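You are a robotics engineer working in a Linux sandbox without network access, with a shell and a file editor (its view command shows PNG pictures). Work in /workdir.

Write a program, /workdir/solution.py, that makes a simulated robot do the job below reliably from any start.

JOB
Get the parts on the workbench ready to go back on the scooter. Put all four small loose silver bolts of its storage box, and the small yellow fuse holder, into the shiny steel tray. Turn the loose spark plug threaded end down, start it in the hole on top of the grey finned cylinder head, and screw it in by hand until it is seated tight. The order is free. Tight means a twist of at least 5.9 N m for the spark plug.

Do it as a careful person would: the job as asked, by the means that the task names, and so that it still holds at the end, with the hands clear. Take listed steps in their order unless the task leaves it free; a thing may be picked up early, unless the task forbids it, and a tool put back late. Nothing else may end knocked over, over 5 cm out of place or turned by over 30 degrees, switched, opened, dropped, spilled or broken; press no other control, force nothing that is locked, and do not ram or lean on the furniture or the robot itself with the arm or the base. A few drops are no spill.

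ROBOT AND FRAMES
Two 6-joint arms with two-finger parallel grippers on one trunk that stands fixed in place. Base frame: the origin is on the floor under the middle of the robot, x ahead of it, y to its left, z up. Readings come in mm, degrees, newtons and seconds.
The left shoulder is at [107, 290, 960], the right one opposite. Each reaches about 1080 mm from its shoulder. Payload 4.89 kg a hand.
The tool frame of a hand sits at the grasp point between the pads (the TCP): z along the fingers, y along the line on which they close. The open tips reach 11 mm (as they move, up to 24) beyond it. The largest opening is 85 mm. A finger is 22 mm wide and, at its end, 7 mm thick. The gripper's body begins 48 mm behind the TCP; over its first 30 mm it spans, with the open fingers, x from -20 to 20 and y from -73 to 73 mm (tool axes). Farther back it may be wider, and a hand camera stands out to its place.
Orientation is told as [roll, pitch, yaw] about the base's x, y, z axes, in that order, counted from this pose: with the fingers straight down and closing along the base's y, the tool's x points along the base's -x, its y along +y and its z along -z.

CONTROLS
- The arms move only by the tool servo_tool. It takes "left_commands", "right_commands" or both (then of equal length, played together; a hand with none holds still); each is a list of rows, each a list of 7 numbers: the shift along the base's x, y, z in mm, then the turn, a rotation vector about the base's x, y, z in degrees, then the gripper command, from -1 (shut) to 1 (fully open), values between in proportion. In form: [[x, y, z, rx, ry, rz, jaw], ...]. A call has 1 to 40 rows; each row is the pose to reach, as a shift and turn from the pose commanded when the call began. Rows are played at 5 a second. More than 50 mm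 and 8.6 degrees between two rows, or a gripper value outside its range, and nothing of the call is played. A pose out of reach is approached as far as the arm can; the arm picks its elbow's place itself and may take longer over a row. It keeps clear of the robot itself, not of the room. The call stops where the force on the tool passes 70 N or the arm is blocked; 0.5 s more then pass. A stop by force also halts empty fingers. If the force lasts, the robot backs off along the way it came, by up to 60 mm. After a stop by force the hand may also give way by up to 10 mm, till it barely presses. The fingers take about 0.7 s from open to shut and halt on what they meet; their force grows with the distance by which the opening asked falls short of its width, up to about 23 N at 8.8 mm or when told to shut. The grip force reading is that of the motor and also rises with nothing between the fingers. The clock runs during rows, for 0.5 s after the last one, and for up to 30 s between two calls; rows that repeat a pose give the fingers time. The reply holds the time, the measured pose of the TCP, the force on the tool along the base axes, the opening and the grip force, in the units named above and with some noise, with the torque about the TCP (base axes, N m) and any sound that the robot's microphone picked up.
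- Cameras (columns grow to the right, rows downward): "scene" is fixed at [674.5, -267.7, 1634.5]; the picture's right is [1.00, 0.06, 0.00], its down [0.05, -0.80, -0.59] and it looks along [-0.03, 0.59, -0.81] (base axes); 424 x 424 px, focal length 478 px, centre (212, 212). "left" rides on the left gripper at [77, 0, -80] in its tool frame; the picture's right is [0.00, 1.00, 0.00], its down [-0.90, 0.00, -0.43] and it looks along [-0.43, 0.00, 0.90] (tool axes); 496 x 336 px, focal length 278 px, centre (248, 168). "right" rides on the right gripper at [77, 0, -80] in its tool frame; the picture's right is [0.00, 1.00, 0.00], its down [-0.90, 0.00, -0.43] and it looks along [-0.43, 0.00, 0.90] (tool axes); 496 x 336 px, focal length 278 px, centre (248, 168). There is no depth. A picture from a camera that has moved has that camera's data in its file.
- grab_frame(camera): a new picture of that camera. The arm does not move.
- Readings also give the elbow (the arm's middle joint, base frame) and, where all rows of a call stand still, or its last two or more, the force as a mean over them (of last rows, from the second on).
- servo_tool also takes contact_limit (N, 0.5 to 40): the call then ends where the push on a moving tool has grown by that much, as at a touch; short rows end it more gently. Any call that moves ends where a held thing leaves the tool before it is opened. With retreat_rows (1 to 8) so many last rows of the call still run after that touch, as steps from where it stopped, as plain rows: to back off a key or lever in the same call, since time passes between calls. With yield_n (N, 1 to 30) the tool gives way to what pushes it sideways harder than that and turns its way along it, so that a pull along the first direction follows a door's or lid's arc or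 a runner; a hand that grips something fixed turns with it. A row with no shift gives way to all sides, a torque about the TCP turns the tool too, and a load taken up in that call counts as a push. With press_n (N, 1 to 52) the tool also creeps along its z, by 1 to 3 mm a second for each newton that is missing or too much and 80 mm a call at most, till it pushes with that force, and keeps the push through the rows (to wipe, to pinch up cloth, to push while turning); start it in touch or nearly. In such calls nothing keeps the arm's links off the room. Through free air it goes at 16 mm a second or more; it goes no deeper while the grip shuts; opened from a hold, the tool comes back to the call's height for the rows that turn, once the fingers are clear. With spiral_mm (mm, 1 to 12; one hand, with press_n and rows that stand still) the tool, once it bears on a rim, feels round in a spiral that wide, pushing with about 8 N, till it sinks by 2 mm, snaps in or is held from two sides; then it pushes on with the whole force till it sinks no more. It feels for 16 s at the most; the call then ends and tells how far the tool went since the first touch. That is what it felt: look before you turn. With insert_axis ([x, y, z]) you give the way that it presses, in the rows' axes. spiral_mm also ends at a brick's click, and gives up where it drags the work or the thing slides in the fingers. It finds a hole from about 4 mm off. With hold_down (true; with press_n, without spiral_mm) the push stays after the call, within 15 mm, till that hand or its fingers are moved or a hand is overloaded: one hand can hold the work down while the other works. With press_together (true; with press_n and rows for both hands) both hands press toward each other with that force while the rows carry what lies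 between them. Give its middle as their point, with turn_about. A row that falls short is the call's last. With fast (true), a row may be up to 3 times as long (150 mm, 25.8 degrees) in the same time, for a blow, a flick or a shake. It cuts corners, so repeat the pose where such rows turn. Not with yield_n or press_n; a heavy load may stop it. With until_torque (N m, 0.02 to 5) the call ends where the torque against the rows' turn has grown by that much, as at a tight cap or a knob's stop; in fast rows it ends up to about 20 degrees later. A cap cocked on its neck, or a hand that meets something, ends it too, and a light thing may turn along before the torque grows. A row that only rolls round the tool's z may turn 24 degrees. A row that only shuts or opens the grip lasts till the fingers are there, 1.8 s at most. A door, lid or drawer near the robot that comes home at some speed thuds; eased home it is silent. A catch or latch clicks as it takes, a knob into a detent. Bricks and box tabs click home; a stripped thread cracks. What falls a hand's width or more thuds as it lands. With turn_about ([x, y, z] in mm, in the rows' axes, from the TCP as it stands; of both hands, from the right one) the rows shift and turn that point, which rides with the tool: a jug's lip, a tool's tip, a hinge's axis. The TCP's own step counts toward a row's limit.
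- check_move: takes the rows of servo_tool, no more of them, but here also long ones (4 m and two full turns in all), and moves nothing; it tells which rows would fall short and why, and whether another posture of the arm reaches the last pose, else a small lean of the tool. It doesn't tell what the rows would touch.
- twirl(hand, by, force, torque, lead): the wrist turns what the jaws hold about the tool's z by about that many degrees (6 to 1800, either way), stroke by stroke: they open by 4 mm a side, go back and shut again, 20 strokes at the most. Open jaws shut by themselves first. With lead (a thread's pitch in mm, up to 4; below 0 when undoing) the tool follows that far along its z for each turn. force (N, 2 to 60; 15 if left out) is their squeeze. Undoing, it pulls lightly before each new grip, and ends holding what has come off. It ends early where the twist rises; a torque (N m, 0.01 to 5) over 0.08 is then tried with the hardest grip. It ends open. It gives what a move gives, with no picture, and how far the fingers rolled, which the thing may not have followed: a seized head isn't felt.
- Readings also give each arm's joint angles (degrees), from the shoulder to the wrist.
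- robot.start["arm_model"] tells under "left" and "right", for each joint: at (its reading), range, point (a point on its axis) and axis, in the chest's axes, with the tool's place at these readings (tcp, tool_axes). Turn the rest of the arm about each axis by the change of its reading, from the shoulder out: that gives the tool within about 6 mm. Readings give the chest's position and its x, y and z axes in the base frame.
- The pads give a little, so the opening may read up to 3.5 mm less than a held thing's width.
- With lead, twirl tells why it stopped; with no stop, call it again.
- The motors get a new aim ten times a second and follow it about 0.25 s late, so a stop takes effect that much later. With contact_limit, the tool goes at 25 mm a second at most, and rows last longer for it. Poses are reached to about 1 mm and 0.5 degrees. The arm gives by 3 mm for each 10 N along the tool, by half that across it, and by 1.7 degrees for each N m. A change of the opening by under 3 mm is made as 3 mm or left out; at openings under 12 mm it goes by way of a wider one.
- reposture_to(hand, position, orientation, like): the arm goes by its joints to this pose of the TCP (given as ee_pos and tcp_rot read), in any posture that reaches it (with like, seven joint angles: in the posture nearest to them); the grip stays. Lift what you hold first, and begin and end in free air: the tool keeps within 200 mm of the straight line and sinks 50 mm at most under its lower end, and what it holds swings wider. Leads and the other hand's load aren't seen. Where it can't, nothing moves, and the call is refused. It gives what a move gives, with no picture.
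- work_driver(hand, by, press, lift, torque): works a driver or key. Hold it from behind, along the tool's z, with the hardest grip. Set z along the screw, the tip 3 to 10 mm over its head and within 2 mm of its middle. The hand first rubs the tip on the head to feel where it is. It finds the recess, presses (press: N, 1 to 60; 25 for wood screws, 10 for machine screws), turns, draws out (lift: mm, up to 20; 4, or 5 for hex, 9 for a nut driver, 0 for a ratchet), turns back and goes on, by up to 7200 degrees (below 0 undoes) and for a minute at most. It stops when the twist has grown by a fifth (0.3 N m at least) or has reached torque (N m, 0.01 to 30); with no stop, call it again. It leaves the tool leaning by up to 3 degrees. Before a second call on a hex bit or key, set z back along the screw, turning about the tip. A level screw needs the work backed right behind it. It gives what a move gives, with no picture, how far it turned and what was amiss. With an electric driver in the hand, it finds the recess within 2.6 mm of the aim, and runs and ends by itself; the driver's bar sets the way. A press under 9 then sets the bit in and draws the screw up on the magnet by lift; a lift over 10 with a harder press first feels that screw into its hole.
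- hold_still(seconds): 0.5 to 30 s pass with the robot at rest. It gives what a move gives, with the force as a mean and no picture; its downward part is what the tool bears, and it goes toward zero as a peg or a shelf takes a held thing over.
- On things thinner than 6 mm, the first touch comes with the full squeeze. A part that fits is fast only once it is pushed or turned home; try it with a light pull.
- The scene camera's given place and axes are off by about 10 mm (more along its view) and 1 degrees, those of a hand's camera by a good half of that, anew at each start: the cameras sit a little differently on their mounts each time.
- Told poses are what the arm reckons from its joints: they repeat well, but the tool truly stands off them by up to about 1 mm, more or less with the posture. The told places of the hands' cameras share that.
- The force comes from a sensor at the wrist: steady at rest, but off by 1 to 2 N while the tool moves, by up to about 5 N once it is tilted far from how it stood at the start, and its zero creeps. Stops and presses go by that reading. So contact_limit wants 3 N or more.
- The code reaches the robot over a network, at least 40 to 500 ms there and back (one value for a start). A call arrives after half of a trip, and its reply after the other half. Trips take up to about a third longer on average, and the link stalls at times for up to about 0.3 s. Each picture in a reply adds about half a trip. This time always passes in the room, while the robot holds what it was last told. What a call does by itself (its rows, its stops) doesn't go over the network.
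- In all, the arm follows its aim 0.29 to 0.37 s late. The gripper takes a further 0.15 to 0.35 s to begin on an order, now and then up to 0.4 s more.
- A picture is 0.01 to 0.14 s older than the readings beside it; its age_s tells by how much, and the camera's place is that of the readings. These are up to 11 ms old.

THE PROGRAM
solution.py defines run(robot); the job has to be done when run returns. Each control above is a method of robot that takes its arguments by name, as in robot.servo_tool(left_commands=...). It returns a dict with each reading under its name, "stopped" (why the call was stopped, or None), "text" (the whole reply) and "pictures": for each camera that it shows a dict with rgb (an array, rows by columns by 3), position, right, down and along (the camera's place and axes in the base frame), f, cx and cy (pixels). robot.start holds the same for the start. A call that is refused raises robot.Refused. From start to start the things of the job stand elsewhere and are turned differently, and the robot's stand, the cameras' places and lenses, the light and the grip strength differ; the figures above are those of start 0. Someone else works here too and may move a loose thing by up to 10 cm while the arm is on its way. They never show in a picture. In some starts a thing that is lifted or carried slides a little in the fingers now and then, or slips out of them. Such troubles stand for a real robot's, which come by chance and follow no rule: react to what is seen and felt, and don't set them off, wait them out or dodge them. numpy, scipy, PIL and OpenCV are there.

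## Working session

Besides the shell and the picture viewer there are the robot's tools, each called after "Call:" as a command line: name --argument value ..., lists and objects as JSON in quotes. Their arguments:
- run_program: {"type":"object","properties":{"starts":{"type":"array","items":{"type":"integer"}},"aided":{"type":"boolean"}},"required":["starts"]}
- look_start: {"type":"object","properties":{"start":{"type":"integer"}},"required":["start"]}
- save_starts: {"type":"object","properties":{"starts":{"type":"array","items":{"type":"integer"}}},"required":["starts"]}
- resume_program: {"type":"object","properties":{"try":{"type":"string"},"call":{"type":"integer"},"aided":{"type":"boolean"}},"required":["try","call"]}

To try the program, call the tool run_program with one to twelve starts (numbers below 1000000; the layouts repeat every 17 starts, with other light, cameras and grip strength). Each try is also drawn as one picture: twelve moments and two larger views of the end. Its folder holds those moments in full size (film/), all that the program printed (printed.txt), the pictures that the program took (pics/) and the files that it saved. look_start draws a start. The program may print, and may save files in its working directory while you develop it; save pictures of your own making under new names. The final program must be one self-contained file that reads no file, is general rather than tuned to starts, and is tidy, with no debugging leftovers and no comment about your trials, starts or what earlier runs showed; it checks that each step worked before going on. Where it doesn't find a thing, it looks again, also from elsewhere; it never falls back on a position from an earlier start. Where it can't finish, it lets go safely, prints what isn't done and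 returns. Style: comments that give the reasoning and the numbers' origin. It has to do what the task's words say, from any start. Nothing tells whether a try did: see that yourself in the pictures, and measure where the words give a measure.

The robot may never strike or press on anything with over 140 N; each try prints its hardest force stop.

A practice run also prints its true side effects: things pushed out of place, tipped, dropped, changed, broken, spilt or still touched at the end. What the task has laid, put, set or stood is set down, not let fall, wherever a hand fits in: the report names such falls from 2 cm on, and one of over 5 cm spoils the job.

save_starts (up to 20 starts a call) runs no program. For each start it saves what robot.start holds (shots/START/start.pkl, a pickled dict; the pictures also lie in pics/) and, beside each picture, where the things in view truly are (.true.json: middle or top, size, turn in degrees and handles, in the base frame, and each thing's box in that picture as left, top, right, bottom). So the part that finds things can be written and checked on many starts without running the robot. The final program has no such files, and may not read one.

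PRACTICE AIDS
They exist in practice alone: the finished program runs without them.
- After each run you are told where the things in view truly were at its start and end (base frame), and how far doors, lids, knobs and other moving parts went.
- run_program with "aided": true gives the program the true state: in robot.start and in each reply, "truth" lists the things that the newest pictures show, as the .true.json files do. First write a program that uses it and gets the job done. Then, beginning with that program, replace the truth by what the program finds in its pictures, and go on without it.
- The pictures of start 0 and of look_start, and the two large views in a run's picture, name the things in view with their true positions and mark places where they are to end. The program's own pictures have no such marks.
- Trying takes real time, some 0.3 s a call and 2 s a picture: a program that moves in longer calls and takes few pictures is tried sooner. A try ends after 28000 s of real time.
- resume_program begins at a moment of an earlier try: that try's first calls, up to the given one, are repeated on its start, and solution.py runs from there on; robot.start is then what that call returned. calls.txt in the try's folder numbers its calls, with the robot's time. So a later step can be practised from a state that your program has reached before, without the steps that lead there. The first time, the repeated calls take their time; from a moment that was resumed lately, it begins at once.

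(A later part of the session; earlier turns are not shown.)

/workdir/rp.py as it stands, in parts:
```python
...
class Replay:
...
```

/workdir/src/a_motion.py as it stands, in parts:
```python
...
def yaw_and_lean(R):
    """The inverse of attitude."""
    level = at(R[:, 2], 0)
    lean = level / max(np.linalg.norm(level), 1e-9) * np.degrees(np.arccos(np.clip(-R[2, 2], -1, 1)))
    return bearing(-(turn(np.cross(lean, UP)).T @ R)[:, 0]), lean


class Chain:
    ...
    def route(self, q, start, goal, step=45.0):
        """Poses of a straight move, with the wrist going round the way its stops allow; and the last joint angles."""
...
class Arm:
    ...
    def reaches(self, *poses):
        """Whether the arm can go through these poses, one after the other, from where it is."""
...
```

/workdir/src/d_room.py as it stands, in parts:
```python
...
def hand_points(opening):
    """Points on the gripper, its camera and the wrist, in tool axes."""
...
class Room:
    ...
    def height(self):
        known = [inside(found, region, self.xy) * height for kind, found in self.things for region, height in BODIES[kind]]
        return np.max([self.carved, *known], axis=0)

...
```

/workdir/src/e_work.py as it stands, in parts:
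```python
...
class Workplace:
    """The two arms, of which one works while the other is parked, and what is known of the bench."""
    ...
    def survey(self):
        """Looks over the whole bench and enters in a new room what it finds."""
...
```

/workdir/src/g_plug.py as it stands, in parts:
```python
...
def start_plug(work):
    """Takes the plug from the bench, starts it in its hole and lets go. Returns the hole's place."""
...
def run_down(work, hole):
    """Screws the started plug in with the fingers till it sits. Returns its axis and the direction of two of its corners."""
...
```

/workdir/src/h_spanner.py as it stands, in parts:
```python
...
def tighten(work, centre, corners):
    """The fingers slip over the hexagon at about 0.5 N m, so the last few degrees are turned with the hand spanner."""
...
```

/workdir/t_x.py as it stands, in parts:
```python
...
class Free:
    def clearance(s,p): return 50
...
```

```bash
cd /workdir; cat src/h_spanner.py devlog.py rp.py
```

```text
from g_plug import *

# The spanner, from its middle: the socket's mouth at 77.5 mm, the T bar at -72.5. It lies with the socket raised by 4 degrees.
SPANNER_OUTLINE = np.vstack([block((5, 77.5), (-11, 11), (-11, 11), 12), block((-78, 5), (-6, 6), (-6, 6), 12),
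                             block((-78, -67), (-90, 90), (-5, 5), 12)])
MOUTH, BAR = 77.5, -72.5
TIGHT, AIM = 5.9, 7.2                   # N m: what is asked, and that with a margin for the sensor and the socket's drag


def lying(work, spanner):
    """The axes and the middle of the spanner as it lies on the bench."""
    return turn(spanner.yaw * UP) @ turn([0, -4, 0]), at(spanner.point, work.bench + 11)


def shaft_grips(work, spanner, arms):
    """The shaft between fingers that lean toward the socket; rolling the hand about the shaft makes it reach farther."""
    along = heading(spanner.yaw)
    for arm, lean, rolled in product(arms, (35, 28, 20), (0, 8, -8, 16, -16)):
        R, opening = turn(rolled * along) @ attitude(spanner.yaw + 180, lean * along), 26 if rolled else 35
        # The finger tips go as deep as they can, their lowest corner 1.5 mm over the bench.
        p = at(spanner.point - 12 * along, work.bench + 10) - 24 * R[:, 2]
        p += (work.bench + 1.5 - (p + hand_points(opening) @ R.T)[:, 2].min()) * UP
        yield Option((35 - lean) / 3 + abs(rolled) / 2, arm, opening, [(p, R), (p + 100 * UP, R)])


def take_spanner(work):
    room, spanner = work.room, work.known("spanner")
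    room.take(spanner)
    option = work.choose(shaft_grips(work, spanner, work.arms))
    room.put("spanner", spanner)
    if option:
        work.use(option.arm)
        spanner = work.examine("spanner", spanner)
        room.take(spanner)
        option = work.choose(shaft_grips(work, spanner, [work.arm]))
    if option is None:
        raise Trouble("the spanner lies where it cannot be taken")
    axes, middle = lying(work, spanner)
    work.pick(option, (9, 15), middle + SPANNER_OUTLINE @ axes.T)
    return as_held(work, axes, middle + MOUTH * axes[:, 0])


def lay_spanner(work, hold, home):
    """Lays the spanner down as it lay at first, but up to 15 mm farther from its neighbours."""
    arm, (axes, middle) = work.arm, lying(work, home)
    R = axes @ hold.axes.T
    p = middle + MOUTH * axes[:, 0] - R @ hold.foot
    points = p + np.vstack([hand_points(35), arm.load]) @ R.T
    shifts = [np.zeros(3)] + [15 * heading(angle) for angle in range(0, 360, 30)]
    shift = max((shift for shift in shifts if arm.reaches((p + shift, R))), key=lambda shift: min(work.room.clearance(points + shift), 18),
                default=None)
    if shift is None or not work.set_down(p + shift, R, early=10):
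        raise Trouble("the spanner does not come to lie in its place")
    work.room.put("spanner", home._replace(point=home.point + shift))


def fit_socket(work, hold, centre, corners):
    """Lowers the socket over the plug's hexagon, whose corners then lie along the T bar, and lets go. Returns the hand's yaw."""
    arm, options = work.arm, []
    for yaw in corners + np.arange(30, 360, 60):
        # The hand has to get there again when the spanner has turned by some 20 degrees.
        poses = [upright(hold, centre + height * UP, yaw - turned) for turned, height in ((0, 62), (0, 0), (25, 0), (25, 62))]
        options.append(Option(abs(wrap(yaw - 10 - bearing(centre - arm.chain.base))) / 15, arm, 40, poses))
    option = work.choose(options)
    if option is None:
        raise Trouble("the hand has no room to set the spanner on the plug")
    (above, R), (home, _) = option.poses[:2]
    work.travel(above, R)
    arm.go(above, R, within=0.5)
    arm.feel(home - 6 * UP, R, step=3, limit=6)
    for angle in 5, -10, 15, -20, None:
        if (arm.p + arm.R @ hold.foot)[2] < centre[2] + 5:
            break
        if angle is None or arm.p[2] > home[2] + 18:
            arm.go(above, R)
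            raise Trouble("the socket does not go over the plug")
        # It stands on the hexagon's corners: turn it to and fro under a light push.
        arm.play([[0, 0, 0, 0, 0, angle * k / 5] for k in range(1, 6)], turn_about=(arm.R @ hold.foot).tolist(),
                 press_n=5, insert_axis=[0, 0, -1])
    yaw, arm.load = yaw_of(hold, arm.R), None
    arm.grip(40)
    work.fix("standing spanner", centre)
    arm.go(arm.p - 70 * arm.R[:, 2], arm.R)
    return yaw


def lever(work, centre, yaw):
    """Turns the T bar with the flanks of the open fingers, as a pure couple. Returns the twist reached and the spanner's new yaw."""
    middle, options = centre + (MOUTH - BAR - 2) * UP, []
    for arm, lean, back in product(work.arms, (0, 6, 12), (0, 180)):
        # The fingers start 35 degrees off the bar and meet it at 20; the plug is tight some 15 degrees later.
        R = attitude(yaw + back + 35, lean * unit(at(centre - arm.chain.base, 0)))
        poses = [(middle + 45 * UP, R), (middle + 45 * UP, turn(-70 * UP) @ R)]
        options.append(Option(lean + np.linalg.norm(centre - arm.chain.base) / 100, arm, 85, poses))
    option = work.choose(options)
    if option is None:
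        raise Trouble("no arm reaches the spanner's T bar")
    work.use(option.arm)
    arm, (above, R) = option.arm, option.poses[0]
    arm.opening = 85
    work.travel(above, R)
    arm.go(above, R, within=0.6)
    if arm.feel(middle, R, step=5):
        arm.go(above, R)
        raise Trouble("the fingers do not get past the T bar")
    arm.rest()
    free, twist, asked = arm.moment[2], 0.0, 0
    while twist < AIM and asked < 70:
        # Arm and seat together take up about 0.3 N m for each degree that is asked.
        step = 3 if twist < AIM - 1.2 else 1.5
        if arm.play([[0, 0, 0, 0, 0, -step / 2]] + [[0, 0, 0, 0, 0, -step]] * 3):
            break
        twist, asked = arm.moment[2] - free, asked + step
    yaw += min(wrap(bearing(arm.R[:, 1]) - bearing(R[:, 1])) + 15, 0)
    arm.play([[0, 0, 0, 0, 0, 3 * k] for k in range(1, 10)])
    arm.go(above, arm.R)
    return twist, yaw


def pull_spanner(work, arm, hold, centre, yaw):
    """Takes the spanner off the plug with the same hold as before, so that it will lie on the same side."""
    work.use(arm)
    p, R = upright(hold, centre, yaw)
    arm.opening = 40
    work.travel(p - 130 * R[:, 2], R)
    arm.go(p - 40 * R[:, 2], R, within=1)
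    arm.feel(p, R, step=8, limit=5)
    if not 9 < arm.grip(0) < 15:
        arm.grip(40)
        arm.go(p - 130 * R[:, 2], R)
        raise Trouble("the fingers miss the standing spanner")
    arm.load = hold.foot + (SPANNER_OUTLINE - [MOUTH, 0, 0]) @ hold.axes.T
    work.fix("standing spanner", None)
    if arm.feel(p + 62 * UP, R, step=3, limit=20):
        raise Trouble("the spanner sticks on the plug")


def tighten(work, centre, corners):
    """The fingers slip over the hexagon at about 0.5 N m, so the last few degrees are turned with the hand spanner."""
    home, hold = work.known("spanner"), take_spanner(work)
    arm, yaw = work.arm, fit_socket(work, hold, centre, corners)
    twist, yaw = lever(work, centre, yaw)
    pull_spanner(work, arm, hold, centre, yaw)
    lay_spanner(work, hold, home)
    return twist
"""dev only: logs calls of the job's methods with their results"""
import sys,time,pickle,traceback,numpy as np
sys.path.insert(0,'/workdir/src')
np.set_printoptions(precision=1,suppress=True,linewidth=200)
OUT=open('log.txt','w'); REC=open('rec.pkl','wb'); STATE={'clock':0,'truth':{}, 'n':0}
def log(*a): print('%6.1f #%d'%(STATE['clock'],STATE['n']),*a,file=OUT,flush=True)
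class Spy:
    def __init__(s,robot): s.r=robot; s.start=robot.start; s.Refused=robot.Refused; s.note(robot.start); pickle.dump(('start',{},robot.start),REC)
    def note(s,rep):
        STATE['clock']=rep.get('clock',STATE['clock']); STATE['rep']=rep
        T=rep.get('truth') or []
        for name in {t['name'] for t in T}: STATE['truth'][name]=[t for t in T if t['name']==name]
        if rep.get('stopped'): log('   stopped:',rep['stopped'][:70])
        for l in rep.get('text','').split('\n'):
            if 'sound' in l.lower() or 'heard' in l.lower(): log('   ',l[:150])
    def __getattr__(s,name):
        f=getattr(s.r,name)
        def g(**k):
            rep=f(**k); STATE['n']+=1; s.note(rep); pickle.dump((name,k,rep),REC); REC.flush(); return rep
        return g
def short(x):
    if hasattr(x,'_fields') and 'poses' in x._fields:
        from a_motion import yaw_and_lean
        y,l=yaw_and_lean(x.poses[0][1]); return f'Opt({x.cost:.1f} {x.arm.side} {x.opening:.0f} {x.poses[0][0]} yaw {y:.0f} lean {l[:2]})'
    if hasattr(x,'_fields') and 'foot' in x._fields: return f'Hold({x.axes[:,0]*100} {x.foot})'
    if hasattr(x,'_fields') and 'score' not in x._fields: return 'shape%d'%x.radius
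    if hasattr(x,'_fields'): return f'F({x.score:.2f} {x.point} {x.yaw if x.yaw is None else round(x.yaw)})'
    if isinstance(x,np.ndarray): return str(x) if x.size<=3 else ''
    if isinstance(x,(tuple,list)): return '('+','.join(short(v) for v in x[:6])+')'
    if isinstance(x,(str,int,bool,type(None))): return str(x)
    if isinstance(x,float): return '%.1f'%x
    return ''
def trace(owner,*names):
    for name in names:
        def make(f,name):
            def g(*a,**k):
                t=time.process_time()
                try: r=f(*a,**k)
                except Exception as e: log(name,' '.join(short(x) for x in a),'!!',type(e).__name__,e); raise
                log(name,' '.join(short(x) for x in a),'->',short(r),'[%.0fs]'%(time.process_time()-t)); return r
            return g
        setattr(owner,name,make(getattr(owner,name),name))
def truth(name): return [(t['centre'],t['yaw'],t['tilt']) for t in STATE['truth'].get(name,[])]
"""offline access to a recorded run"""
import glob,pickle,re
from dm import *
def records(run):
    f=open(glob.glob(f'/workdir/runs/{run}*/rec.pkl')[0],'rb'); out=[]
    while True:
        try: out.append(pickle.load(f))
        except EOFError: return out
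class Replay:
    class Refused(Exception): pass
    def __init__(s,run): s.rec=records(run); s.start=s.rec[0][2]; s.k=0
    def __getattr__(s,name):
        def g(**k):
            s.k+=1; n,_,rep=s.rec[s.k]; assert n==name,(s.k,n,name); return rep
        return g
def run_views(run):
    """all views of a run (with .call, .rgb), cameras calibrated from the first 18"""
    from b_views import View,Camera,calibrate,rough_level
    import os
    rec=records(run); C={'left':Camera(),'right':Camera()}; V=[]; w={}
    for k,(n,a,rep) in enumerate(rec):
        for s in C:
            if s+'_grip_width' in rep: w[s]=rep[s+'_grip_width']
        if n=='grab_frame' and a['camera'] in C:
            s=a['camera']; v=View(rep['pictures'][s],C[s],w[s]); v.call=k; v.side=s; v.rgb=rep['pictures'][s]['rgb'].astype(np.float32); v.truth=rep.get('truth'); V.append(v)
    for c in C.values(): c.learn_wood([v for v in V[:20] if v.camera is c])
    p=glob.glob(f'/workdir/runs/{run}*/')[0]+'cal.pkl'
    if not os.path.exists(p):
        b,m=calibrate(V[:20],rough_level(V[:20],range(760,850,10))); pickle.dump((b,m,{s:C[s].mount for s in C}),open(p,'wb'))
    b,m,M=pickle.load(open(p,'rb'))
    for s in C: C[s].mount[:]=M[s]
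    T={}
    for n,a,rep in rec[:66]:
        for t in rep.get('truth') or []:
            L=T.setdefault(t['name'],[])
            if all(np.linalg.norm(np.subtract(t['centre'],o['centre']))>5 for o in L): L.append(t)
    return V,b,m,T
def colour(chart):
    l,w,g=np.moveaxis(chart.tones+[0,0.65,0.03],-1,0)
    rgb=np.dstack([l+w/2-g/3,l+2*g/3,l-w/2-g/3]); return (np.exp(rgb)*130*chart.seen[...,None])[::-1]
```

```bash
cd /workdir; cat src/b_views.py src/c_find.py
```

```text
from a_motion import *
from functools import cached_property


class Patch:
    """A level rectangle of the world, drawn from above: its rows run along the base's y, its columns along x."""

    def __init__(self, middle, half, scale, yaw=0.0):
        self.middle, self.scale = np.asarray(middle, float), scale
        self.half = np.round(np.broadcast_to(half, 2) / scale).astype(int)
        self.size = tuple(int(n) for n in 2 * self.half + 1)
        self.axes = np.array([heading(yaw), heading(yaw + 90)]) * scale

    def point(self, pixel):
        return self.middle + (np.asarray(pixel, float) - self.half) @ self.axes

    def points(self):
        return self.point(np.dstack(np.meshgrid(*map(np.arange, self.size))))

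    def pixel(self, point):
        return (np.asarray(point, float) - self.middle) @ self.axes.T / self.scale ** 2 + self.half


def blur(image, sigma):
    return cv2.GaussianBlur(np.asarray(image, np.float32), (0, 0), sigma)


class Camera:
    """What the views of one hand camera share: its mount's error (shift in mm, turn in degrees) and the wood's colour."""

    def __init__(self):
        self.mount, self.wood = np.zeros(6), np.zeros(3, np.float32)

    def learn_wood(self, views):
        """The bench top is the commonest colour among the brighter half of the pixels."""
        tones = np.concatenate([v.raw[v.clear][::7] for v in views])
        tones = tones[tones[:, 0] > np.median(tones[:, 0])]
        counts, edges = np.histogram(tones[:, 1], np.arange(0.1, 1.2, 0.01))
        commonest = edges[ndimage.gaussian_filter1d(counts * 1.0, 2).argmax()]
        self.wood[1:] = np.median(tones[np.abs(tones[:, 1] - commonest) < 0.04, 1:], axis=0)


class View:
    """One picture of a hand camera."""

    def __init__(self, picture, camera, opening):
        self.camera = camera
        self.told = np.array(picture["position"], float), np.array([picture[k] for k in ("right", "down", "along")], float).T
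        self.K = np.array([[picture["f"], 0, picture["cx"] - 0.5], [0, picture["f"], picture["cy"] - 0.5], [0, 0, 1]])
        # Light, warmth (red over blue) and green as logarithms: shade then changes only the first.
        r, g, b = np.moveaxis(np.log(blur(picture["rgb"], 0.7) + 3), -1, 0)
        self.raw = np.dstack([(r + g + b) / 3, r - b, g - (r + b) / 2])
        # The own fingers hide the picture's foot: all but a gap as wide as the opening, less a margin for the mount's error.
        rows, columns = np.indices(r.shape)
        rows, columns = (rows - self.K[1, 2]) / self.K[0, 0], np.abs(columns - self.K[0, 2]) / self.K[0, 0]
        self.clear = (rows < np.interp(opening, [30, 85], [0.08, 0.2])) | (columns < opening / 280 - 0.04)

    @cached_property
    def tones(self):
        """Light, warmth and green above those of the bare wood; the exposure differs from picture to picture."""
        tones = self.raw - self.camera.wood
        wood = self.clear & (np.abs(tones[..., 1]) < 0.06)
        tones[..., 0] -= np.percentile(tones[wood if wood.mean() > 0.03 else self.clear][::5, 0], 65)
        return tones

    def pose(self):
        position, axes = self.told
        return position + axes @ self.camera.mount[:3], axes @ turn(self.camera.mount[3:])

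    def project(self, points):
        position, axes = self.pose()
        seen = (np.asarray(points, float) - position) @ axes @ self.K.T
        return seen[..., :2] / np.maximum(seen[..., 2:], 1e-6)

    def rays(self, pixels):
        pixels = np.asarray(pixels, float)
        return np.concatenate([pixels, np.ones_like(pixels[..., :1])], -1) @ np.linalg.inv(self.K).T @ self.pose()[1].T

    def lift(self, pixels, z):
        """Where the pixels' rays meet the level z."""
        position, rays = self.pose()[0], self.rays(pixels)
        return position + rays * ((z - position[2]) / rays[..., 2])[..., None]

    def draw(self, patch, image, farthest=600.0):
        """The picture as if all in it lay on the patch, and where that holds anything."""
        position, axes = self.pose()
        plane = axes.T @ np.column_stack([*patch.axes, patch.point((0, 0)) - position])
        warp = lambda im, how: cv2.warpPerspective(im, self.K @ plane, patch.size, flags=how | cv2.WARP_INVERSE_MAP)
        depth = np.add.outer(plane[2, 1] * np.arange(patch.size[1]), plane[2, 0] * np.arange(patch.size[0])) + plane[2, 2]
        shown = (warp(self.clear.astype(np.uint8), cv2.INTER_NEAREST) > 0) & (depth > 20) & (depth < farthest)
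        return warp(image, cv2.INTER_LINEAR), ndimage.binary_erosion(shown)


def wooden(tones):
    """Where the tones are those of the bench top, its stains and the shadows on it included."""
    return (tones[..., 0] > -0.9) & (tones[..., 1] > -0.13) & (tones[..., 1] < 0.25)


def grain(view, patch):
    """The fine pattern of the bench top without the shadows, and where it is bare wood."""
    tones, shown = view.draw(patch, view.tones, farthest=560)
    wood = shown & wooden(blur(tones, 1.5) * [1, 0.8, 1])
    weight = wood.astype(np.float32)
    mean = lambda sigma: blur(tones[..., 0] * weight, sigma) / (blur(weight, sigma) + 1e-3)
    return (mean(0.6) - mean(5)) * weight, wood


def rough_level(views, levels):
    """The level at which the wood's pattern in the views agrees best."""
    def agreement(z):
        patch = Patch([650, 0, z], (400, 600), 3)
        patterns = np.array([grain(view, patch)[0] for view in views])
        return (patterns.sum(axis=0) ** 2).sum() / max((patterns ** 2).sum(), 1e-9)
    return max(levels, key=agreement)


def calibrate(views, bench):
    """Finds the cameras' mount errors and the bench's height: with both right, all views put the wood's marks at one place.

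    Returns that height and the marks on which the views then agree.
    """
    mounts = [camera.mount for camera in dict.fromkeys(v.camera for v in views)]
    middle = np.mean([v.lift(v.K[:2, 2], bench) for v in views], axis=0)
    side = 17                                                   # half width of a matched square, in pixels of 1.2 mm
    for reach in (16, 4):
        patch = Patch(at(middle, bench), 520, 1.2)
        grains = [grain(v, patch) for v in views]
        inner = [ndimage.minimum_filter(wood, 2 * side + 1, mode="constant") for _, wood in grains]
        matches = []
        for i, (pattern, _) in enumerate(grains):
            corners = cv2.goodFeaturesToTrack(pattern, 70, 0.01, 22, mask=inner[i].astype(np.uint8), blockSize=15)
            for j in range(len(views)):
                found = []
                for x, y in corners[:, 0].astype(int) if corners is not None and j != i else ():
                    wide = side + reach
                    around = grains[j][0][max(y - wide, 0):y + wide + 1, max(x - wide, 0):x + wide + 1]
                    if not inner[j][y, x] or around.shape != (2 * wide + 1,) * 2:
                        continue
                    fit = cv2.matchTemplate(around, pattern[y - side:y + side + 1, x - side:x + side + 1], cv2.TM_CCOEFF_NORMED)
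                    v, u = np.unravel_index(fit.argmax(), fit.shape)
                    if fit[v, u] < 0.6 or min(u, v) < 1 or max(u, v) >= 2 * reach:
                        continue
                    # The peak's curvature gives its exact place and tells how sure that is: less so along the grain.
                    f = fit[v - 1:v + 2, u - 1:u + 2]
                    mixed = (f[0, 2] + f[2, 0] - f[0, 0] - f[2, 2]) / 4
                    bend = np.array([[2 * f[1, 1] - f[1, 0] - f[1, 2], mixed], [mixed, 2 * f[1, 1] - f[0, 1] - f[2, 1]]], float)
                    if np.linalg.eigvalsh(bend)[0] > 0.002:
                        shift = np.array([u, v]) - reach + np.linalg.solve(bend, [f[1, 2] - f[1, 0], f[2, 1] - f[0, 1]]) / 2
                        found.append(((x, y), (x, y) + shift, np.linalg.cholesky(bend / (1.05 - f[1, 1]))))
                if found:
                    a, b, sure = map(np.array, zip(*found))
                    matches.append((views[i], views[i].project(patch.point(a)), views[j], views[j].project(patch.point(b)), sure))

        def misses(x):
            for k, mount in enumerate(mounts):
                mount[:] = x[6 * k:6 * k + 6]
            gaps = [np.einsum("ni,nij->nj", (va.lift(a, x[-1]) - vb.lift(b, x[-1]))[:, :2], sure).ravel()
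                    for va, a, vb, b, sure in matches]
            # The mounts are told to be off by about 6 mm and 0.6 degrees.
            return np.concatenate(gaps + [0.1 * x[:-1] / np.tile([6, 6, 6, 0.6, 0.6, 0.6], len(mounts))])

        x = np.r_[np.concatenate(mounts), bench]
        for scale in (2.0, 0.3) if reach > 4 else (0.2,):
            x = optimize.least_squares(misses, x, loss="cauchy", f_scale=scale, x_scale="jac", max_nfev=15).x
        bench, gaps = x[-1], np.abs(misses(x))
    marks = np.vstack([va.lift(a, bench) for va, a, *_ in matches])
    return bench, marks[gaps[:2 * len(marks)].reshape(-1, 2).max(axis=1) < 0.3]
from b_views import *
from collections import namedtuple

Found = namedtuple("Found", "score point yaw")


class Chart:
    """A patch as the three nearest views of each spot show it. Their middle value drops glare and the arm's shadow."""

    def __init__(self, views, patch):
        self.patch = patch
        points, layers, distances = patch.points(), [], []
        for view in views:
            tones, shown = view.draw(patch, view.tones)
            layers.append(np.where(shown[..., None], tones, np.nan))
            distances.append(np.where(shown, np.linalg.norm(points - view.pose()[0], axis=-1), np.inf).astype(np.float32))
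        nearest = np.argsort(distances, axis=0)[:3, ..., None]
        layers = np.sort(np.take_along_axis(np.array(layers), nearest, axis=0), axis=0)
        count = np.isfinite(layers).sum(axis=0, keepdims=True)
        middle = lambda n: np.take_along_axis(layers, np.maximum(n, 0) // 2, axis=0)[0]
        self.tones = np.nan_to_num((middle(count - 1) + middle(count)) / 2)
        self.seen = count[0, ..., 0] > 0
        self.light, self.warmth, self.green = np.moveaxis(self.tones, -1, 0)
        # Bare metal is 0.15 to 0.3 less warm than the wood, a stain less than 0.1.
        self.grey = np.clip((-self.warmth - 0.04) / 0.14, 0, 1)
        # Yellow plastic is 0.15 to 0.5 greener than the wood, tan plastic 0.1; the dark is too noisy to tell.
        self.tint = np.clip((self.green - 0.02) / 0.07, 0, 1) * np.clip(self.light + 1.5, 0, 1)
        self.rough = np.abs(self.light - blur(self.light, 3 / patch.scale))


def box(u0, u1, v0, v1=None):
    """The region from u0 to u1 along a thing's axis and, on both sides of it, out to v0 or from v0 to v1."""
    v0, v1 = (0, v0) if v1 is None else (v0, v1)
    return lambda u, v: (u >= u0) & (u <= u1) & (np.abs(v) >= v0) & (np.abs(v) <= v1)


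def ring(r0, r1):
    return lambda u, v: (np.hypot(u, v) >= r0) & (np.hypot(u, v) <= r1)


def both(*regions):
    return lambda u, v: np.any([region(u, v) for region in regions], axis=0)


def left(region):
    return lambda u, v: region(u, v) & (v > 0)


def right(region):
    return lambda u, v: region(u, v) & (v < 0)


def rim(d0, d1):
    """The band from d0 to d1 outside the tray's rim, a rectangle of 160 by 110 mm with corners of radius 20."""
    def region(u, v):
        u, v = np.abs(u) - 60, np.abs(v) - 35
        d = np.hypot(np.maximum(u, 0), np.maximum(v, 0)) + np.minimum(np.maximum(u, v), 0) - 20
        return (d >= d0) & (d <= d1)
    return region


def facing(region, du, dv, aspect=1.0):
    return lambda u, v: region(u, v) & (u * du + v * dv > aspect ** (abs(du) - abs(dv)) * np.abs(u * dv + v * du))


def inside(found, region, points):
    """Whether points lie in a region that is given in the axes of a found thing."""
    offsets, yaw = np.asarray(points)[..., :2] - found.point[:2], found.yaw or 0
    return region(offsets @ heading(yaw)[:2], offsets @ heading(yaw + 90)[:2])


SIDES = (1, 0), (-1, 0), (0, 1), (0, -1)


# A shape: its height above what it lies on, its radius, the turn after which it looks the same, and its marks.
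# A mark says that a map is higher in one region than in another, typically by so much. All sizes are in mm.
Shape = namedtuple("Shape", "height radius period marks")

# u runs toward the thread: white ceramic 10 wide, copper collar, brown hexagon, dark thread that ends black.
CERAMIC, HEXAGON, THREAD = box(-25, -3, 4.5), box(2, 14, 6), box(20, 33, 4.5)
PLUG = Shape(9, 40, 360, [("light", CERAMIC, left(box(-25, -3, 6, 10)), 0.6), ("light", CERAMIC, right(box(-25, -3, 6, 10)), 0.6),
                          ("light", CERAMIC, HEXAGON, 0.7), ("light", HEXAGON, THREAD, 0.6),
                          ("light", both(box(20, 33, 6, 10), box(34, 38, 5)), THREAD, 0.7),
                          ("warmth", box(-2, 14, 6), CERAMIC, 0.2)])
# u = 0 is the middle of the plastic body, 36 long and 18 wide; u runs from its yellow end to the metal tab.
YELLOW, TAN = box(-18, 2, 9), box(6, 18, 8)
FUSE = Shape(10, 30, 360, [("tint", YELLOW, half(box(-18, 2, 11, 16)), 1.0) for half in (left, right)]
             + [("tint", TAN, half(box(6, 18, 10, 15)), 1.0) for half in (left, right)]
             + [("tint", YELLOW, box(-25, -20, 9), 1.0), ("tint", box(12, 18, 8), box(20, 25, 8), 1.0),
                ("green", YELLOW, TAN, 0.08), ("light", box(-18, 18, 8), box(-18, 18, 11, 16), 0.15)])
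TRAY = Shape(25, 105, 180, [("grey", facing(rim(-12, -1), *side, 1.45), facing(rim(2, 10), *side, 1.45), 0.8) for side in SIDES]
             + [("grey", rim(-60, -12), rim(2, 10), 0.7), ("light", rim(2, 10), rim(-12, -3), 0.6)])
# u = 0 is the middle, 72.5 from the T bar (180 by 10) and 77.5 from the mouth of the socket (72 by 22).
SPANNER = Shape(11, 130, 360, [("grey", half(box(-77, -68, 12, 88)), half(both(box(-88, -80, 12, 88), box(-65, -57, 12, 88))), 0.7)
                               for half in (left, right)]
                + [("grey", box(-62, 2, 5), box(-62, 2, 8, 16), 0.7), ("grey", box(8, 77, 9), box(8, 77, 13, 21), 0.7),
                   ("grey", box(58, 77, 8), box(80, 100, 8), 0.7)])
# The hole, 10.5 across, is black in a boss of 26; grey fins stand round that.
HOLE = Shape(98, 46, 1, [("light", facing(ring(6, 12), *side), ring(0, 5), 0.8) for side in SIDES]
             + [("grey", facing(ring(6, 40), *side), None, 1.0) for side in SIDES] + [("rough", ring(20, 44), None, 0.2)])
# The head's board is as brown as the bench; its four dark bolts, 120 by 160 apart, tell how it lies. u runs along the ports.
BOARD = Shape(20, 112, 180, [("light", lambda u, v: ring(7, 11)(abs(u) - 60, abs(v) - 80),
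                              lambda u, v: ring(0, 5)(abs(u) - 60, abs(v) - 80), 0.7)])
HOLE_EDGE = Shape(98, 8, 1, [("light", facing(ring(5.3, 7), *side), facing(ring(3.5, 5.2), *side), 1.2) for side in SIDES])


def scores(chart, shape, yaw):
    """How well the shape fits at each pixel: the geometric mean of its marks, so 1 is typical and a missing mark gives 0."""
    n = int(shape.radius / chart.patch.scale) + 1
    fine = (np.arange(3 * (2 * n + 1)) - 3 * n - 1) * chart.patch.scale / 3
    (c, s, _), x, y = heading(yaw), fine[None, :], fine[:, None]
    u, v = c * x + s * y, c * y - s * x

    def mean(region):
        if region is None:
            return 0
        cover = cv2.resize(region(u, v).astype(np.float32), (2 * n + 1,) * 2, interpolation=cv2.INTER_AREA)
        return cover / cover.sum()

    product = chart.seen * 1.0
    for name, high, low, typical in shape.marks:
        step = cv2.filter2D(getattr(chart, name), -1, mean(high) - mean(low), borderType=cv2.BORDER_CONSTANT)
        # No mark counts for much more than is typical, or a glare could make up for a weak one.
        product = product * np.tanh(np.maximum(step, 0) / typical * 0.7) / np.tanh(0.7)
    return product ** (1 / len(shape.marks))


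def best_fit(chart, shape, yaws, allowed=1.0):
    best = Found(-1.0, None, None)
    for yaw in yaws:
        fit = scores(chart, shape, yaw) * allowed
        row, column = np.unravel_index(fit.argmax(), fit.shape)
        if fit[row, column] > best.score:
            best = Found(float(fit[row, column]), chart.patch.point((column, row)), float(yaw))
    return best


def find(views, shape, middle, half, likely=lambda points: True):
    """Searches the views for a shape that lies on the level of middle and within half of it, first coarsely, then finely."""
    scale, step = (3.0, 4.0) if shape.radius > 60 else (1.5, 10.0)
    level = middle[2] + shape.height
    patch = Patch(at(middle, level), np.add(half, shape.radius), scale)
    allowed = (np.abs(patch.points() - middle)[..., :2] <= half).all(axis=-1) & likely(patch.points())
    found = best_fit(Chart(views, patch), shape, np.arange(0, shape.period, step), allowed)
    patch = Patch(found.point, shape.radius + 4 * scale, scale / 3)
    allowed = np.linalg.norm(patch.points() - found.point, axis=-1) < 3 * scale
    return best_fit(Chart(views, patch), shape, found.yaw + np.arange(-7, 8) * step / 10 if shape.period > 1 else [0], allowed)


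def find_bolts(chart):
    """Small grey spots with wood all round. A bolt is 14 across and 22 long; yaw is None where it looks round, as on end."""
    scale = chart.patch.scale
    disc = lambda mm: cv2.getStructuringElement(cv2.MORPH_ELLIPSE, (int(mm / scale) | 1,) * 2)
    warmth = blur(np.minimum(chart.warmth, 0.05), 1.0 / scale)
    deficit = cv2.morphologyEx(warmth, cv2.MORPH_BLACKHAT, disc(25)) * chart.seen
    # The flange's underside mirrors the wood and parts head and shank; closing by 5 mm joins them.
    labels, _ = ndimage.label(cv2.morphologyEx((deficit > 0.09).astype(np.uint8), cv2.MORPH_CLOSE, disc(5)))
    bolts, margin = [], int(10 / scale)
    for label, (rows, columns) in enumerate(ndimage.find_objects(labels), 1):
        near = np.s_[max(rows.start - margin, 0):rows.stop + margin, max(columns.start - margin, 0):columns.stop + margin]
        spot = labels[near] == label
        if not 60 < spot.sum() * scale ** 2 < 450:
            continue
        points = chart.patch.point(np.argwhere(spot)[:, ::-1] + [near[1].start, near[0].start])
        axes = np.linalg.eigh(np.cov(points[:, :2].T))[1]
        spread = points[:, :2] @ axes
        width, length = np.ptp(spread, axis=0) + scale
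        if not (7 < width < 22 and length < 31):
            continue
        gap = ndimage.distance_transform_edt(~spot) * scale
        around = (gap > 1.5) & (gap < 5)
        level = np.median(warmth[near][around])
        depth = level - np.percentile(warmth[near][spot], 15)
        free = np.mean(((warmth[near] > level - depth / 2) & chart.seen[near])[around])
        if level > -0.14 and depth > 0.1:
            middle = at(axes @ (spread.max(axis=0) + spread.min(axis=0)) / 2, points[0, 2])
            score = min(depth / 0.18, 1) * free ** 4
            bolts.append(Found(float(score), middle, bearing(axes[:, 1]) if length > 1.35 * width else None))
    return sorted(bolts, key=lambda bolt: -bolt.score)


def sight_hole(views, guess):
    """The hole's middle: where the rays through the middle of its edge meet. Also how far they miss that point."""
    starts, rays = [], []
    for view in views:
        found = best_fit(Chart([view], Patch(guess, 16, 0.16)), HOLE_EDGE, [0])
        if found.score > 0.4:
            starts.append(view.pose()[0])
            rays.append(unit(found.point - starts[-1]))
    if len(rays) < 2:
        raise Trouble("the hole's edge is not to be seen")
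    across = np.array([np.eye(3) - np.outer(ray, ray) for ray in rays])
    point = np.linalg.solve(across.sum(axis=0), np.einsum("nij,nj->i", across, starts))
    return point, np.linalg.norm(np.einsum("nij,nj->ni", across, point - starts), axis=1).max()
```

```bash
cd /workdir; ls runs/ | tail -5; cat runs/026_start0/log.txt | cut -c1-220 | tail -30; cat runs/026_start13/log.txt | cut -c1-220 | tail -40; cat t_y.py; cat dm.py
```

```text
023_start0
024_start0
025_start0
026_start0
026_start13
  88.0 #65 calibrate (,,,,,) 800.0 -> (800.3,) [13s]
  88.0 #65 survey  -> None [46s]
  88.0 #65    head F(1.13 [904.5 367.  898.3] 45)
  88.0 #65    tray F(1.03 [826.  162.  825.3] 135)
  88.0 #65    spanner F(1.19 [766.  633.  811.3] 134)
  88.0 #65    fuse F(1.00 [795.  321.  810.3] -2)
  88.0 #65    plug F(1.14 [697.5 244.5 809.3] 46)
  88.0 #65    bolt F(1.00 [818.1  29.1 809.3] 135)
  88.0 #65    bolt F(1.00 [650.7  37.5 809.3] None)
  88.0 #65    bolt F(1.00 [740.3  64.7 809.3] 136)
  88.0 #65    bolt F(1.00 [598.2 142.2 809.3] None)
  88.0 #65    bolt F(0.66 [972.3 443.6 809.3] None)
  88.0 #65 marks 1045 [array([ 2.8,  3.3,  7.7,  0.5, -0.2, -0.2]), array([-5.2,  0.1,  4.9, -0.4,  0.6, -0.2])]
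 121.7 #66 Traceback (most recent call last):
  File "solution.py", line 11, in run
    hole=start_plug(work); log('hole',hole)
  File "/workdir/src/g_plug.py", line 118, in start_plug
    plug, hole = work.known("plug"), locate_hole(work)
                                     ~~~~~~~~~~~^^^^^^
  File "/workdir/src/g_plug.py", line 37, in locate_hole
    hole, miss = sight_hole([work.look(guess, 180, outward + off) for off in (120, 0, -120)], guess)
                             ~~~~~~~~~^^^^^^^^^^^^^^^^^^^^^^^^^^^
  File "/workdir/src/e_work.py", line 146, in look
    self.travel(*option.poses[-1])
    ~~~~~~~~~~~^^^^^^^^^^^^^^^^^^^
  File "/workdir/src/e_work.py", line 130, in travel
    raise Trouble(f"the {arm.side} arm has no clear way to {np.round(p)}")
a_motion.Trouble: the left arm has no clear way to [905. 366. 981.]

  82.3 #65    bolt F(1.00 [1101.2  208.6  809.8] None)
  82.3 #65    bolt F(0.54 [500.1 303.3 809.8] 178)
  82.3 #65 marks 979 [array([ -1. ,  -3.6, -11.6,  -0.1,  -0.2,  -0.5]), array([ 0.9, -0.9,  4.3, -0.7, -0.1,  0.3])]
 131.8 #75 sight_hole (,,) [ 847.5 -130.5  898.8] -> ([ 849.1 -129.6  897.5],0.7) [0s]
 136.7 #78 examine  plug F(1.05 [616.  -70.5 809.8] 1) -> F(1.19 [616.  -70.5 809.8] 1) [1s]
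 153.2 #86 pick  Opt(8.4 right 30 [590.9 -70.9 826. ] yaw -179 lean [45.   0.8]) (8,13)  -> None [0s]
 153.2 #86 as_held   [649.  -69.9 808.8] -> Hold([70.6  0.6 70.8] [29.7 -0.  53.6]) [0s]
 166.0 #93    stopped: stopped in row 8 (right hand): the force on the tool changed by as muc
 174.1 #98 start_thread  [ 849.1 -129.6  898.8] Hold([70.6  0.6 70.8] [29.7 -0.  53.6]) -> True [0s]
 177.6 #101 hole [ 849.1 -129.6  898.8]
 191.0 #107    stopped: stopped in row 9 (right hand): the force on the tool changed by as muc
 193.6 #109 plug_top  [ 849.1 -129.6  898.8]  -> 961.7 [0s]
 331.5 #172    stopped: stopped in row 13 (right hand): the force on the tool changed by as mu
 334.0 #174 plug_top  [ 849.5 -129.9  898.8]  -> 951.7 [0s]
 441.9 #222    stopped: stopped in row 8 (right hand): the torque grew by the amount asked; th
 453.1 #231 find_flats  16.0 -> 144.8 [0s]
 461.9 #235    stopped: stopped in row 17 (right hand): the force on the tool changed by as mu
 464.2 #237 plug_top  [ 849.6 -129.8  898.8]  -> 943.8 [0s]
 464.2 #237 [ 849.6 -129.8  898.8] 144.76649213352
 476.1 #242 examine  spanner F(1.20 [939.5 156.5 811.8] 90) -> F(1.18 [939.5 158.5 811.8] 90) [2s]
 488.5 #249 pick  Opt(13.0 left 26 [933.1 138.3 832.8] yaw -88 lean [15.5 20.1]) (9,15)  -> None [0s]
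 488.5 #249 as_held   [940.  235.8 817.3] -> Hold([96.1  1.7 27.6] [86.2  0.  49. ]) [0s]
 488.5 #249 fit_socket  Hold([96.1  1.7 27.6] [86.2  0.  49. ]) [ 849.6 -129.8  898.8] 144.8 !! Trouble the left arm has no clear way to [ 826. -133. 1057.]
 488.5 #249 Traceback (most recent call last):
  File "solution.py", line 13, in run
    log(tighten(work,centre,corners))
        ~~~~~~~^^^^^^^^^^^^^^^^^^^^^
  File "/workdir/src/h_spanner.py", line 141, in tighten
    arm, yaw = work.arm, fit_socket(work, hold, centre, corners)
                         ~~~~~~~~~~^^^^^^^^^^^^^^^^^^^^^^^^^^^^^
  File "/workdir/devlog.py", line 38, in g
    try: r=f(*a,**k)
           ~^^^^^^^^
  File "/workdir/src/h_spanner.py", line 68, in fit_socket
    work.travel(above, R)
    ~~~~~~~~~~~^^^^^^^^^^
  File "/workdir/src/e_work.py", line 130, in travel
    raise Trouble(f"the {arm.side} arm has no clear way to {np.round(p)}")
a_motion.Trouble: the left arm has no clear way to [ 826. -133. 1057.]

exec(open('t_x.py').read().split('seen=set()')[0])
for n in (6,31,32,18,0,22):
    d=load(n)
    F=lambda name,dy:Found(1,np.array(things(d,name)[0]['centre']),things(d,name)[0]['yaw']+dy)
    pl=F('spark plug',90); arm=w.arms[0]; c=arm.chain
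    lo,hi=c.low.copy(),c.high.copy(); c.low[:]=-400; c.high[:]=400
    o=slanted_grip(arm,pl,800); print(n%17,pl.point,pl.yaw,c.route(arm.q,(arm.p,arm.R),o.poses[0])[1]); c.low,c.high=lo,hi
print(lo,hi)
import sys,pickle,cv2,numpy as np,glob
def load(n):
    return pickle.load(open(glob.glob(f'/workdir/runs/01[567]_start{n}/data.pkl')[0],'rb'))
ALL=[0,6,13,18,19,20,21,22,24,25,26,27,28,29,31,32,33,34,9,16,12]
def sheet(ims,cols,out,labels=None,scale=1):
    ims=[np.ascontiguousarray(cv2.resize(np.clip(i,0,255).astype(np.uint8),None,fx=scale,fy=scale,interpolation=cv2.INTER_CUBIC if scale>1 else cv2.INTER_AREA)) for i in ims]
    ims=[i if i.ndim==3 else cv2.cvtColor(i,cv2.COLOR_GRAY2RGB) for i in ims]
    if labels:
        for i,l in zip(ims,labels): cv2.putText(i,str(l),(3,13),0,0.45,(255,255,0),1)
    h=max(i.shape[0] for i in ims); w=max(i.shape[1] for i in ims)
    ims=[cv2.copyMakeBorder(i,0,h-i.shape[0],0,w-i.shape[1],0) for i in ims]
    while len(ims)%cols: ims.append(np.zeros_like(ims[0]))
    cv2.imwrite(out,np.vstack([np.hstack(ims[r:r+cols]) for r in range(0,len(ims),cols)])[...,::-1])
sys.path.insert(0,'/workdir/src')
np.set_printoptions(precision=2,suppress=True,linewidth=160)
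def views(n,tags=None):
    from b_views import View,Camera
    d=load(n); bench,M=pickle.load(open('/workdir/cal.pkl','rb'))[n]
    C={s:Camera() for s in M}; V=[]
    for s in d['shots']:
        v=View(s['pic'],C[s['side']],s['width']); v.shot=s; v.rgb=s['pic']['rgb'].astype(np.float32); V.append(v)
    for s in C: C[s].mount[:]=M[s]; C[s].learn_wood([v for v in V if v.camera is C[s] and v.shot['tag'] in('survey','calib')])
    return d,bench,[v for v in V if tags is None or v.shot['tag'] in tags]
def things(d,name): return [t for t in d['T'] if t['name']==name]
```

```bash
cd /workdir; cat t_x.py; cat > t_t.py <<'E'
import sys
from rp import *
from h_spanner import *
import e_work
run=sys.argv[1]
import os
work=Workplace(Replay(run))
def dbg(self,p,R):
    arm=self.arm; print('travel from',arm.p,yaw_and_lean(arm.R),arm.q,'to',p,yaw_and_lean(R))
    points = np.vstack([hand_points(arm.opening), hand_points(arm.width)] + ([] if arm.load is None else [arm.load]))
    over, beside = (25, 12) if arm.load is None else (6, 8)
    for z in np.arange(min(arm.p[2], p[2]), self.bench + 420, 20):
        start, end = (at(arm.p, max(z, arm.p[2])), arm.R), (at(p, max(z, p[2])), R)
        poses = arm.chain.route(arm.q, start, end, step=15)[0] if arm.reaches(start) else None
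        swept = np.array([pk + points @ Rk.T for pk, Rk in [start] + (poses or [])]) - over * UP
        print(z,arm.reaches(start),arm.reaches(end),bool(poses),swept[...,2].min(),self.room.clearance(swept))
try:
    work.survey()
    hole=start_plug(work)
    centre,corners=run_down(work,hole)
    tighten(work,centre,corners)
except Trouble as e:
    import traceback; tb=e.__traceback__
    while tb.tb_next: tb=tb.tb_next
    L=tb.tb_frame.f_locals; dbg(work,L['p'],L['R'])
    h=work.room.height(); cv2.imwrite('v/h_%s.png'%run,cv2.resize(cv2.applyColorMap(np.clip(h,0,255).astype(np.uint8)[::-1],cv2.COLORMAP_JET),None,fx=1.5,fy=1.5,interpolation=0))
E
(python t_t.py 026_start0 > /tmp/a.txt 2>&1 &  python t_t.py 026_start13 > /tmp/b.txt 2>&1; wait); cat /tmp/a.txt /tmp/b.txt
```

```text
from dm import *; from h_spanner import *
st=pickle.load(open('shots/0/start.pkl','rb'))
class R: start=st
w=Workplace(R); w.bench=800
class Free:
    def clearance(s,p): return 50
w.room=Free()
for arm in w.arms:
    goal=(np.array([350,480*np.sign(arm.chain.base[1]),1150.]),TOOL_DOWN); arm.q=arm.chain.route(arm.q,(arm.p,arm.R),goal)[1]; arm.p,arm.R=goal
seen=set()
for n in ALL:
    if n%17 in seen: continue
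    seen.add(n%17); d=load(n)
    F=lambda name,dy:Found(1,np.array(things(d,name)[0]['centre']),things(d,name)[0]['yaw']+dy)
    head=F('cylinder head',90); hole=at(head.point,898); sp=F('plug spanner',90); pl=F('spark plug',90)
    arm=w.nearest(hole)[0]; out=bearing(hole-arm.chain.base)
    o=w.choose(slanted_grips(w,pl,hole)); line=f'{n%17} {arm.side} plug {o and o.arm.side}'
    o=w.choose(shaft_grips(w,sp,w.arms)); line+=f' sp {o and (o.arm.side,round(o.cost,1))}'
    if o:
        axes,middle=lying(w,sp); w.origin=o.poses[0]; h=as_held(w,axes,middle+MOUTH*axes[:,0]); line+=f' {h.foot}'
        line+=' at '+str(sorted(int(wrap(y-bearing(hole-o.arm.chain.base))) for y in range(0,360,15) if o.arm.reaches(*[upright(h,hole+z*UP,y-t) for t,z in ((0,62),(0,0),(25,0),(25,62))])))
    print(line)
travel from [ 349.   479.5 1149.9] (-0.1001745331467236, array([ 0.2, -0.1,  0. ])) [-38.8 -31.7 111.4  79.8  89.8 -38.9] to [904.77 366.46 980.68] (116.40254929718564, array([0., 0., 0.]))
980.6839922584369 True True True 944.6839922584369 -19.5
1000.6839922584369 True True True 964.6839922584369 -17.090700149536133
1020.6839922584369 True True True 984.6839922584369 -17.090700149536133
1040.6839922584368 True True True 1004.6839922584368 -17.090700149536133
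1060.6839922584368 True False False 1113.7751188445038 118.5
1080.6839922584368 True False False 1113.7751188445038 118.5
1100.6839922584368 True False False 1113.7751188445038 118.5
1120.6839922584368 True False False 1113.7751188445038 118.5
1140.6839922584368 True False False 1113.7751188445038 118.5
1160.6839922584368 True False False 1124.5591111029405 118.5
1180.6839922584368 True False False 1144.5591111029405 118.5
1200.6839922584368 True False False 1164.5591111029405 118.5
travel from [933.5 156.6 835.3] (-87.26167030699312, array([15.57, 20.45,  0.  ])) [ 14.4  67.   36.5 114.  113.6 -75. ] to [ 826.39 -132.53 1057.14] (11.308929252924399, array([72.81, 13.25,  0.  ]))
835.3 True True True 796.4873935095201 -13.5
855.3 True True True 816.4873935095201 -13.5
875.3 True True True 836.4873935095201 -13.5
895.3 True True True 856.4873935095201 -13.5
915.3 True True True 876.4873935095201 -13.5
935.3 True True True 896.4873935095201 -13.5
955.3 True True True 916.4873935095201 -13.5
975.3 True True True 930.8316563093847 -13.5
995.3 True True True 937.7138742844779 -13.5
1015.3 False True False 976.4873935095201 13.5
1035.3 False True False 996.4873935095201 13.5
1055.3 False True False 1016.4873935095201 13.5
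1075.3 False True False 1036.4873935095202 13.5
1095.3 False True False 1056.4873935095202 13.5
1115.3 False True False 1076.4873935095202 118.5
1135.3 False True False 1096.4873935095202 118.5
1155.3 False True False 1116.4873935095202 118.5
1175.3 False True False 1136.4873935095202 118.5
1195.3 False True False 1156.4873935095202 118.5
1215.3 False True False 1176.4873935095202 118.5
```

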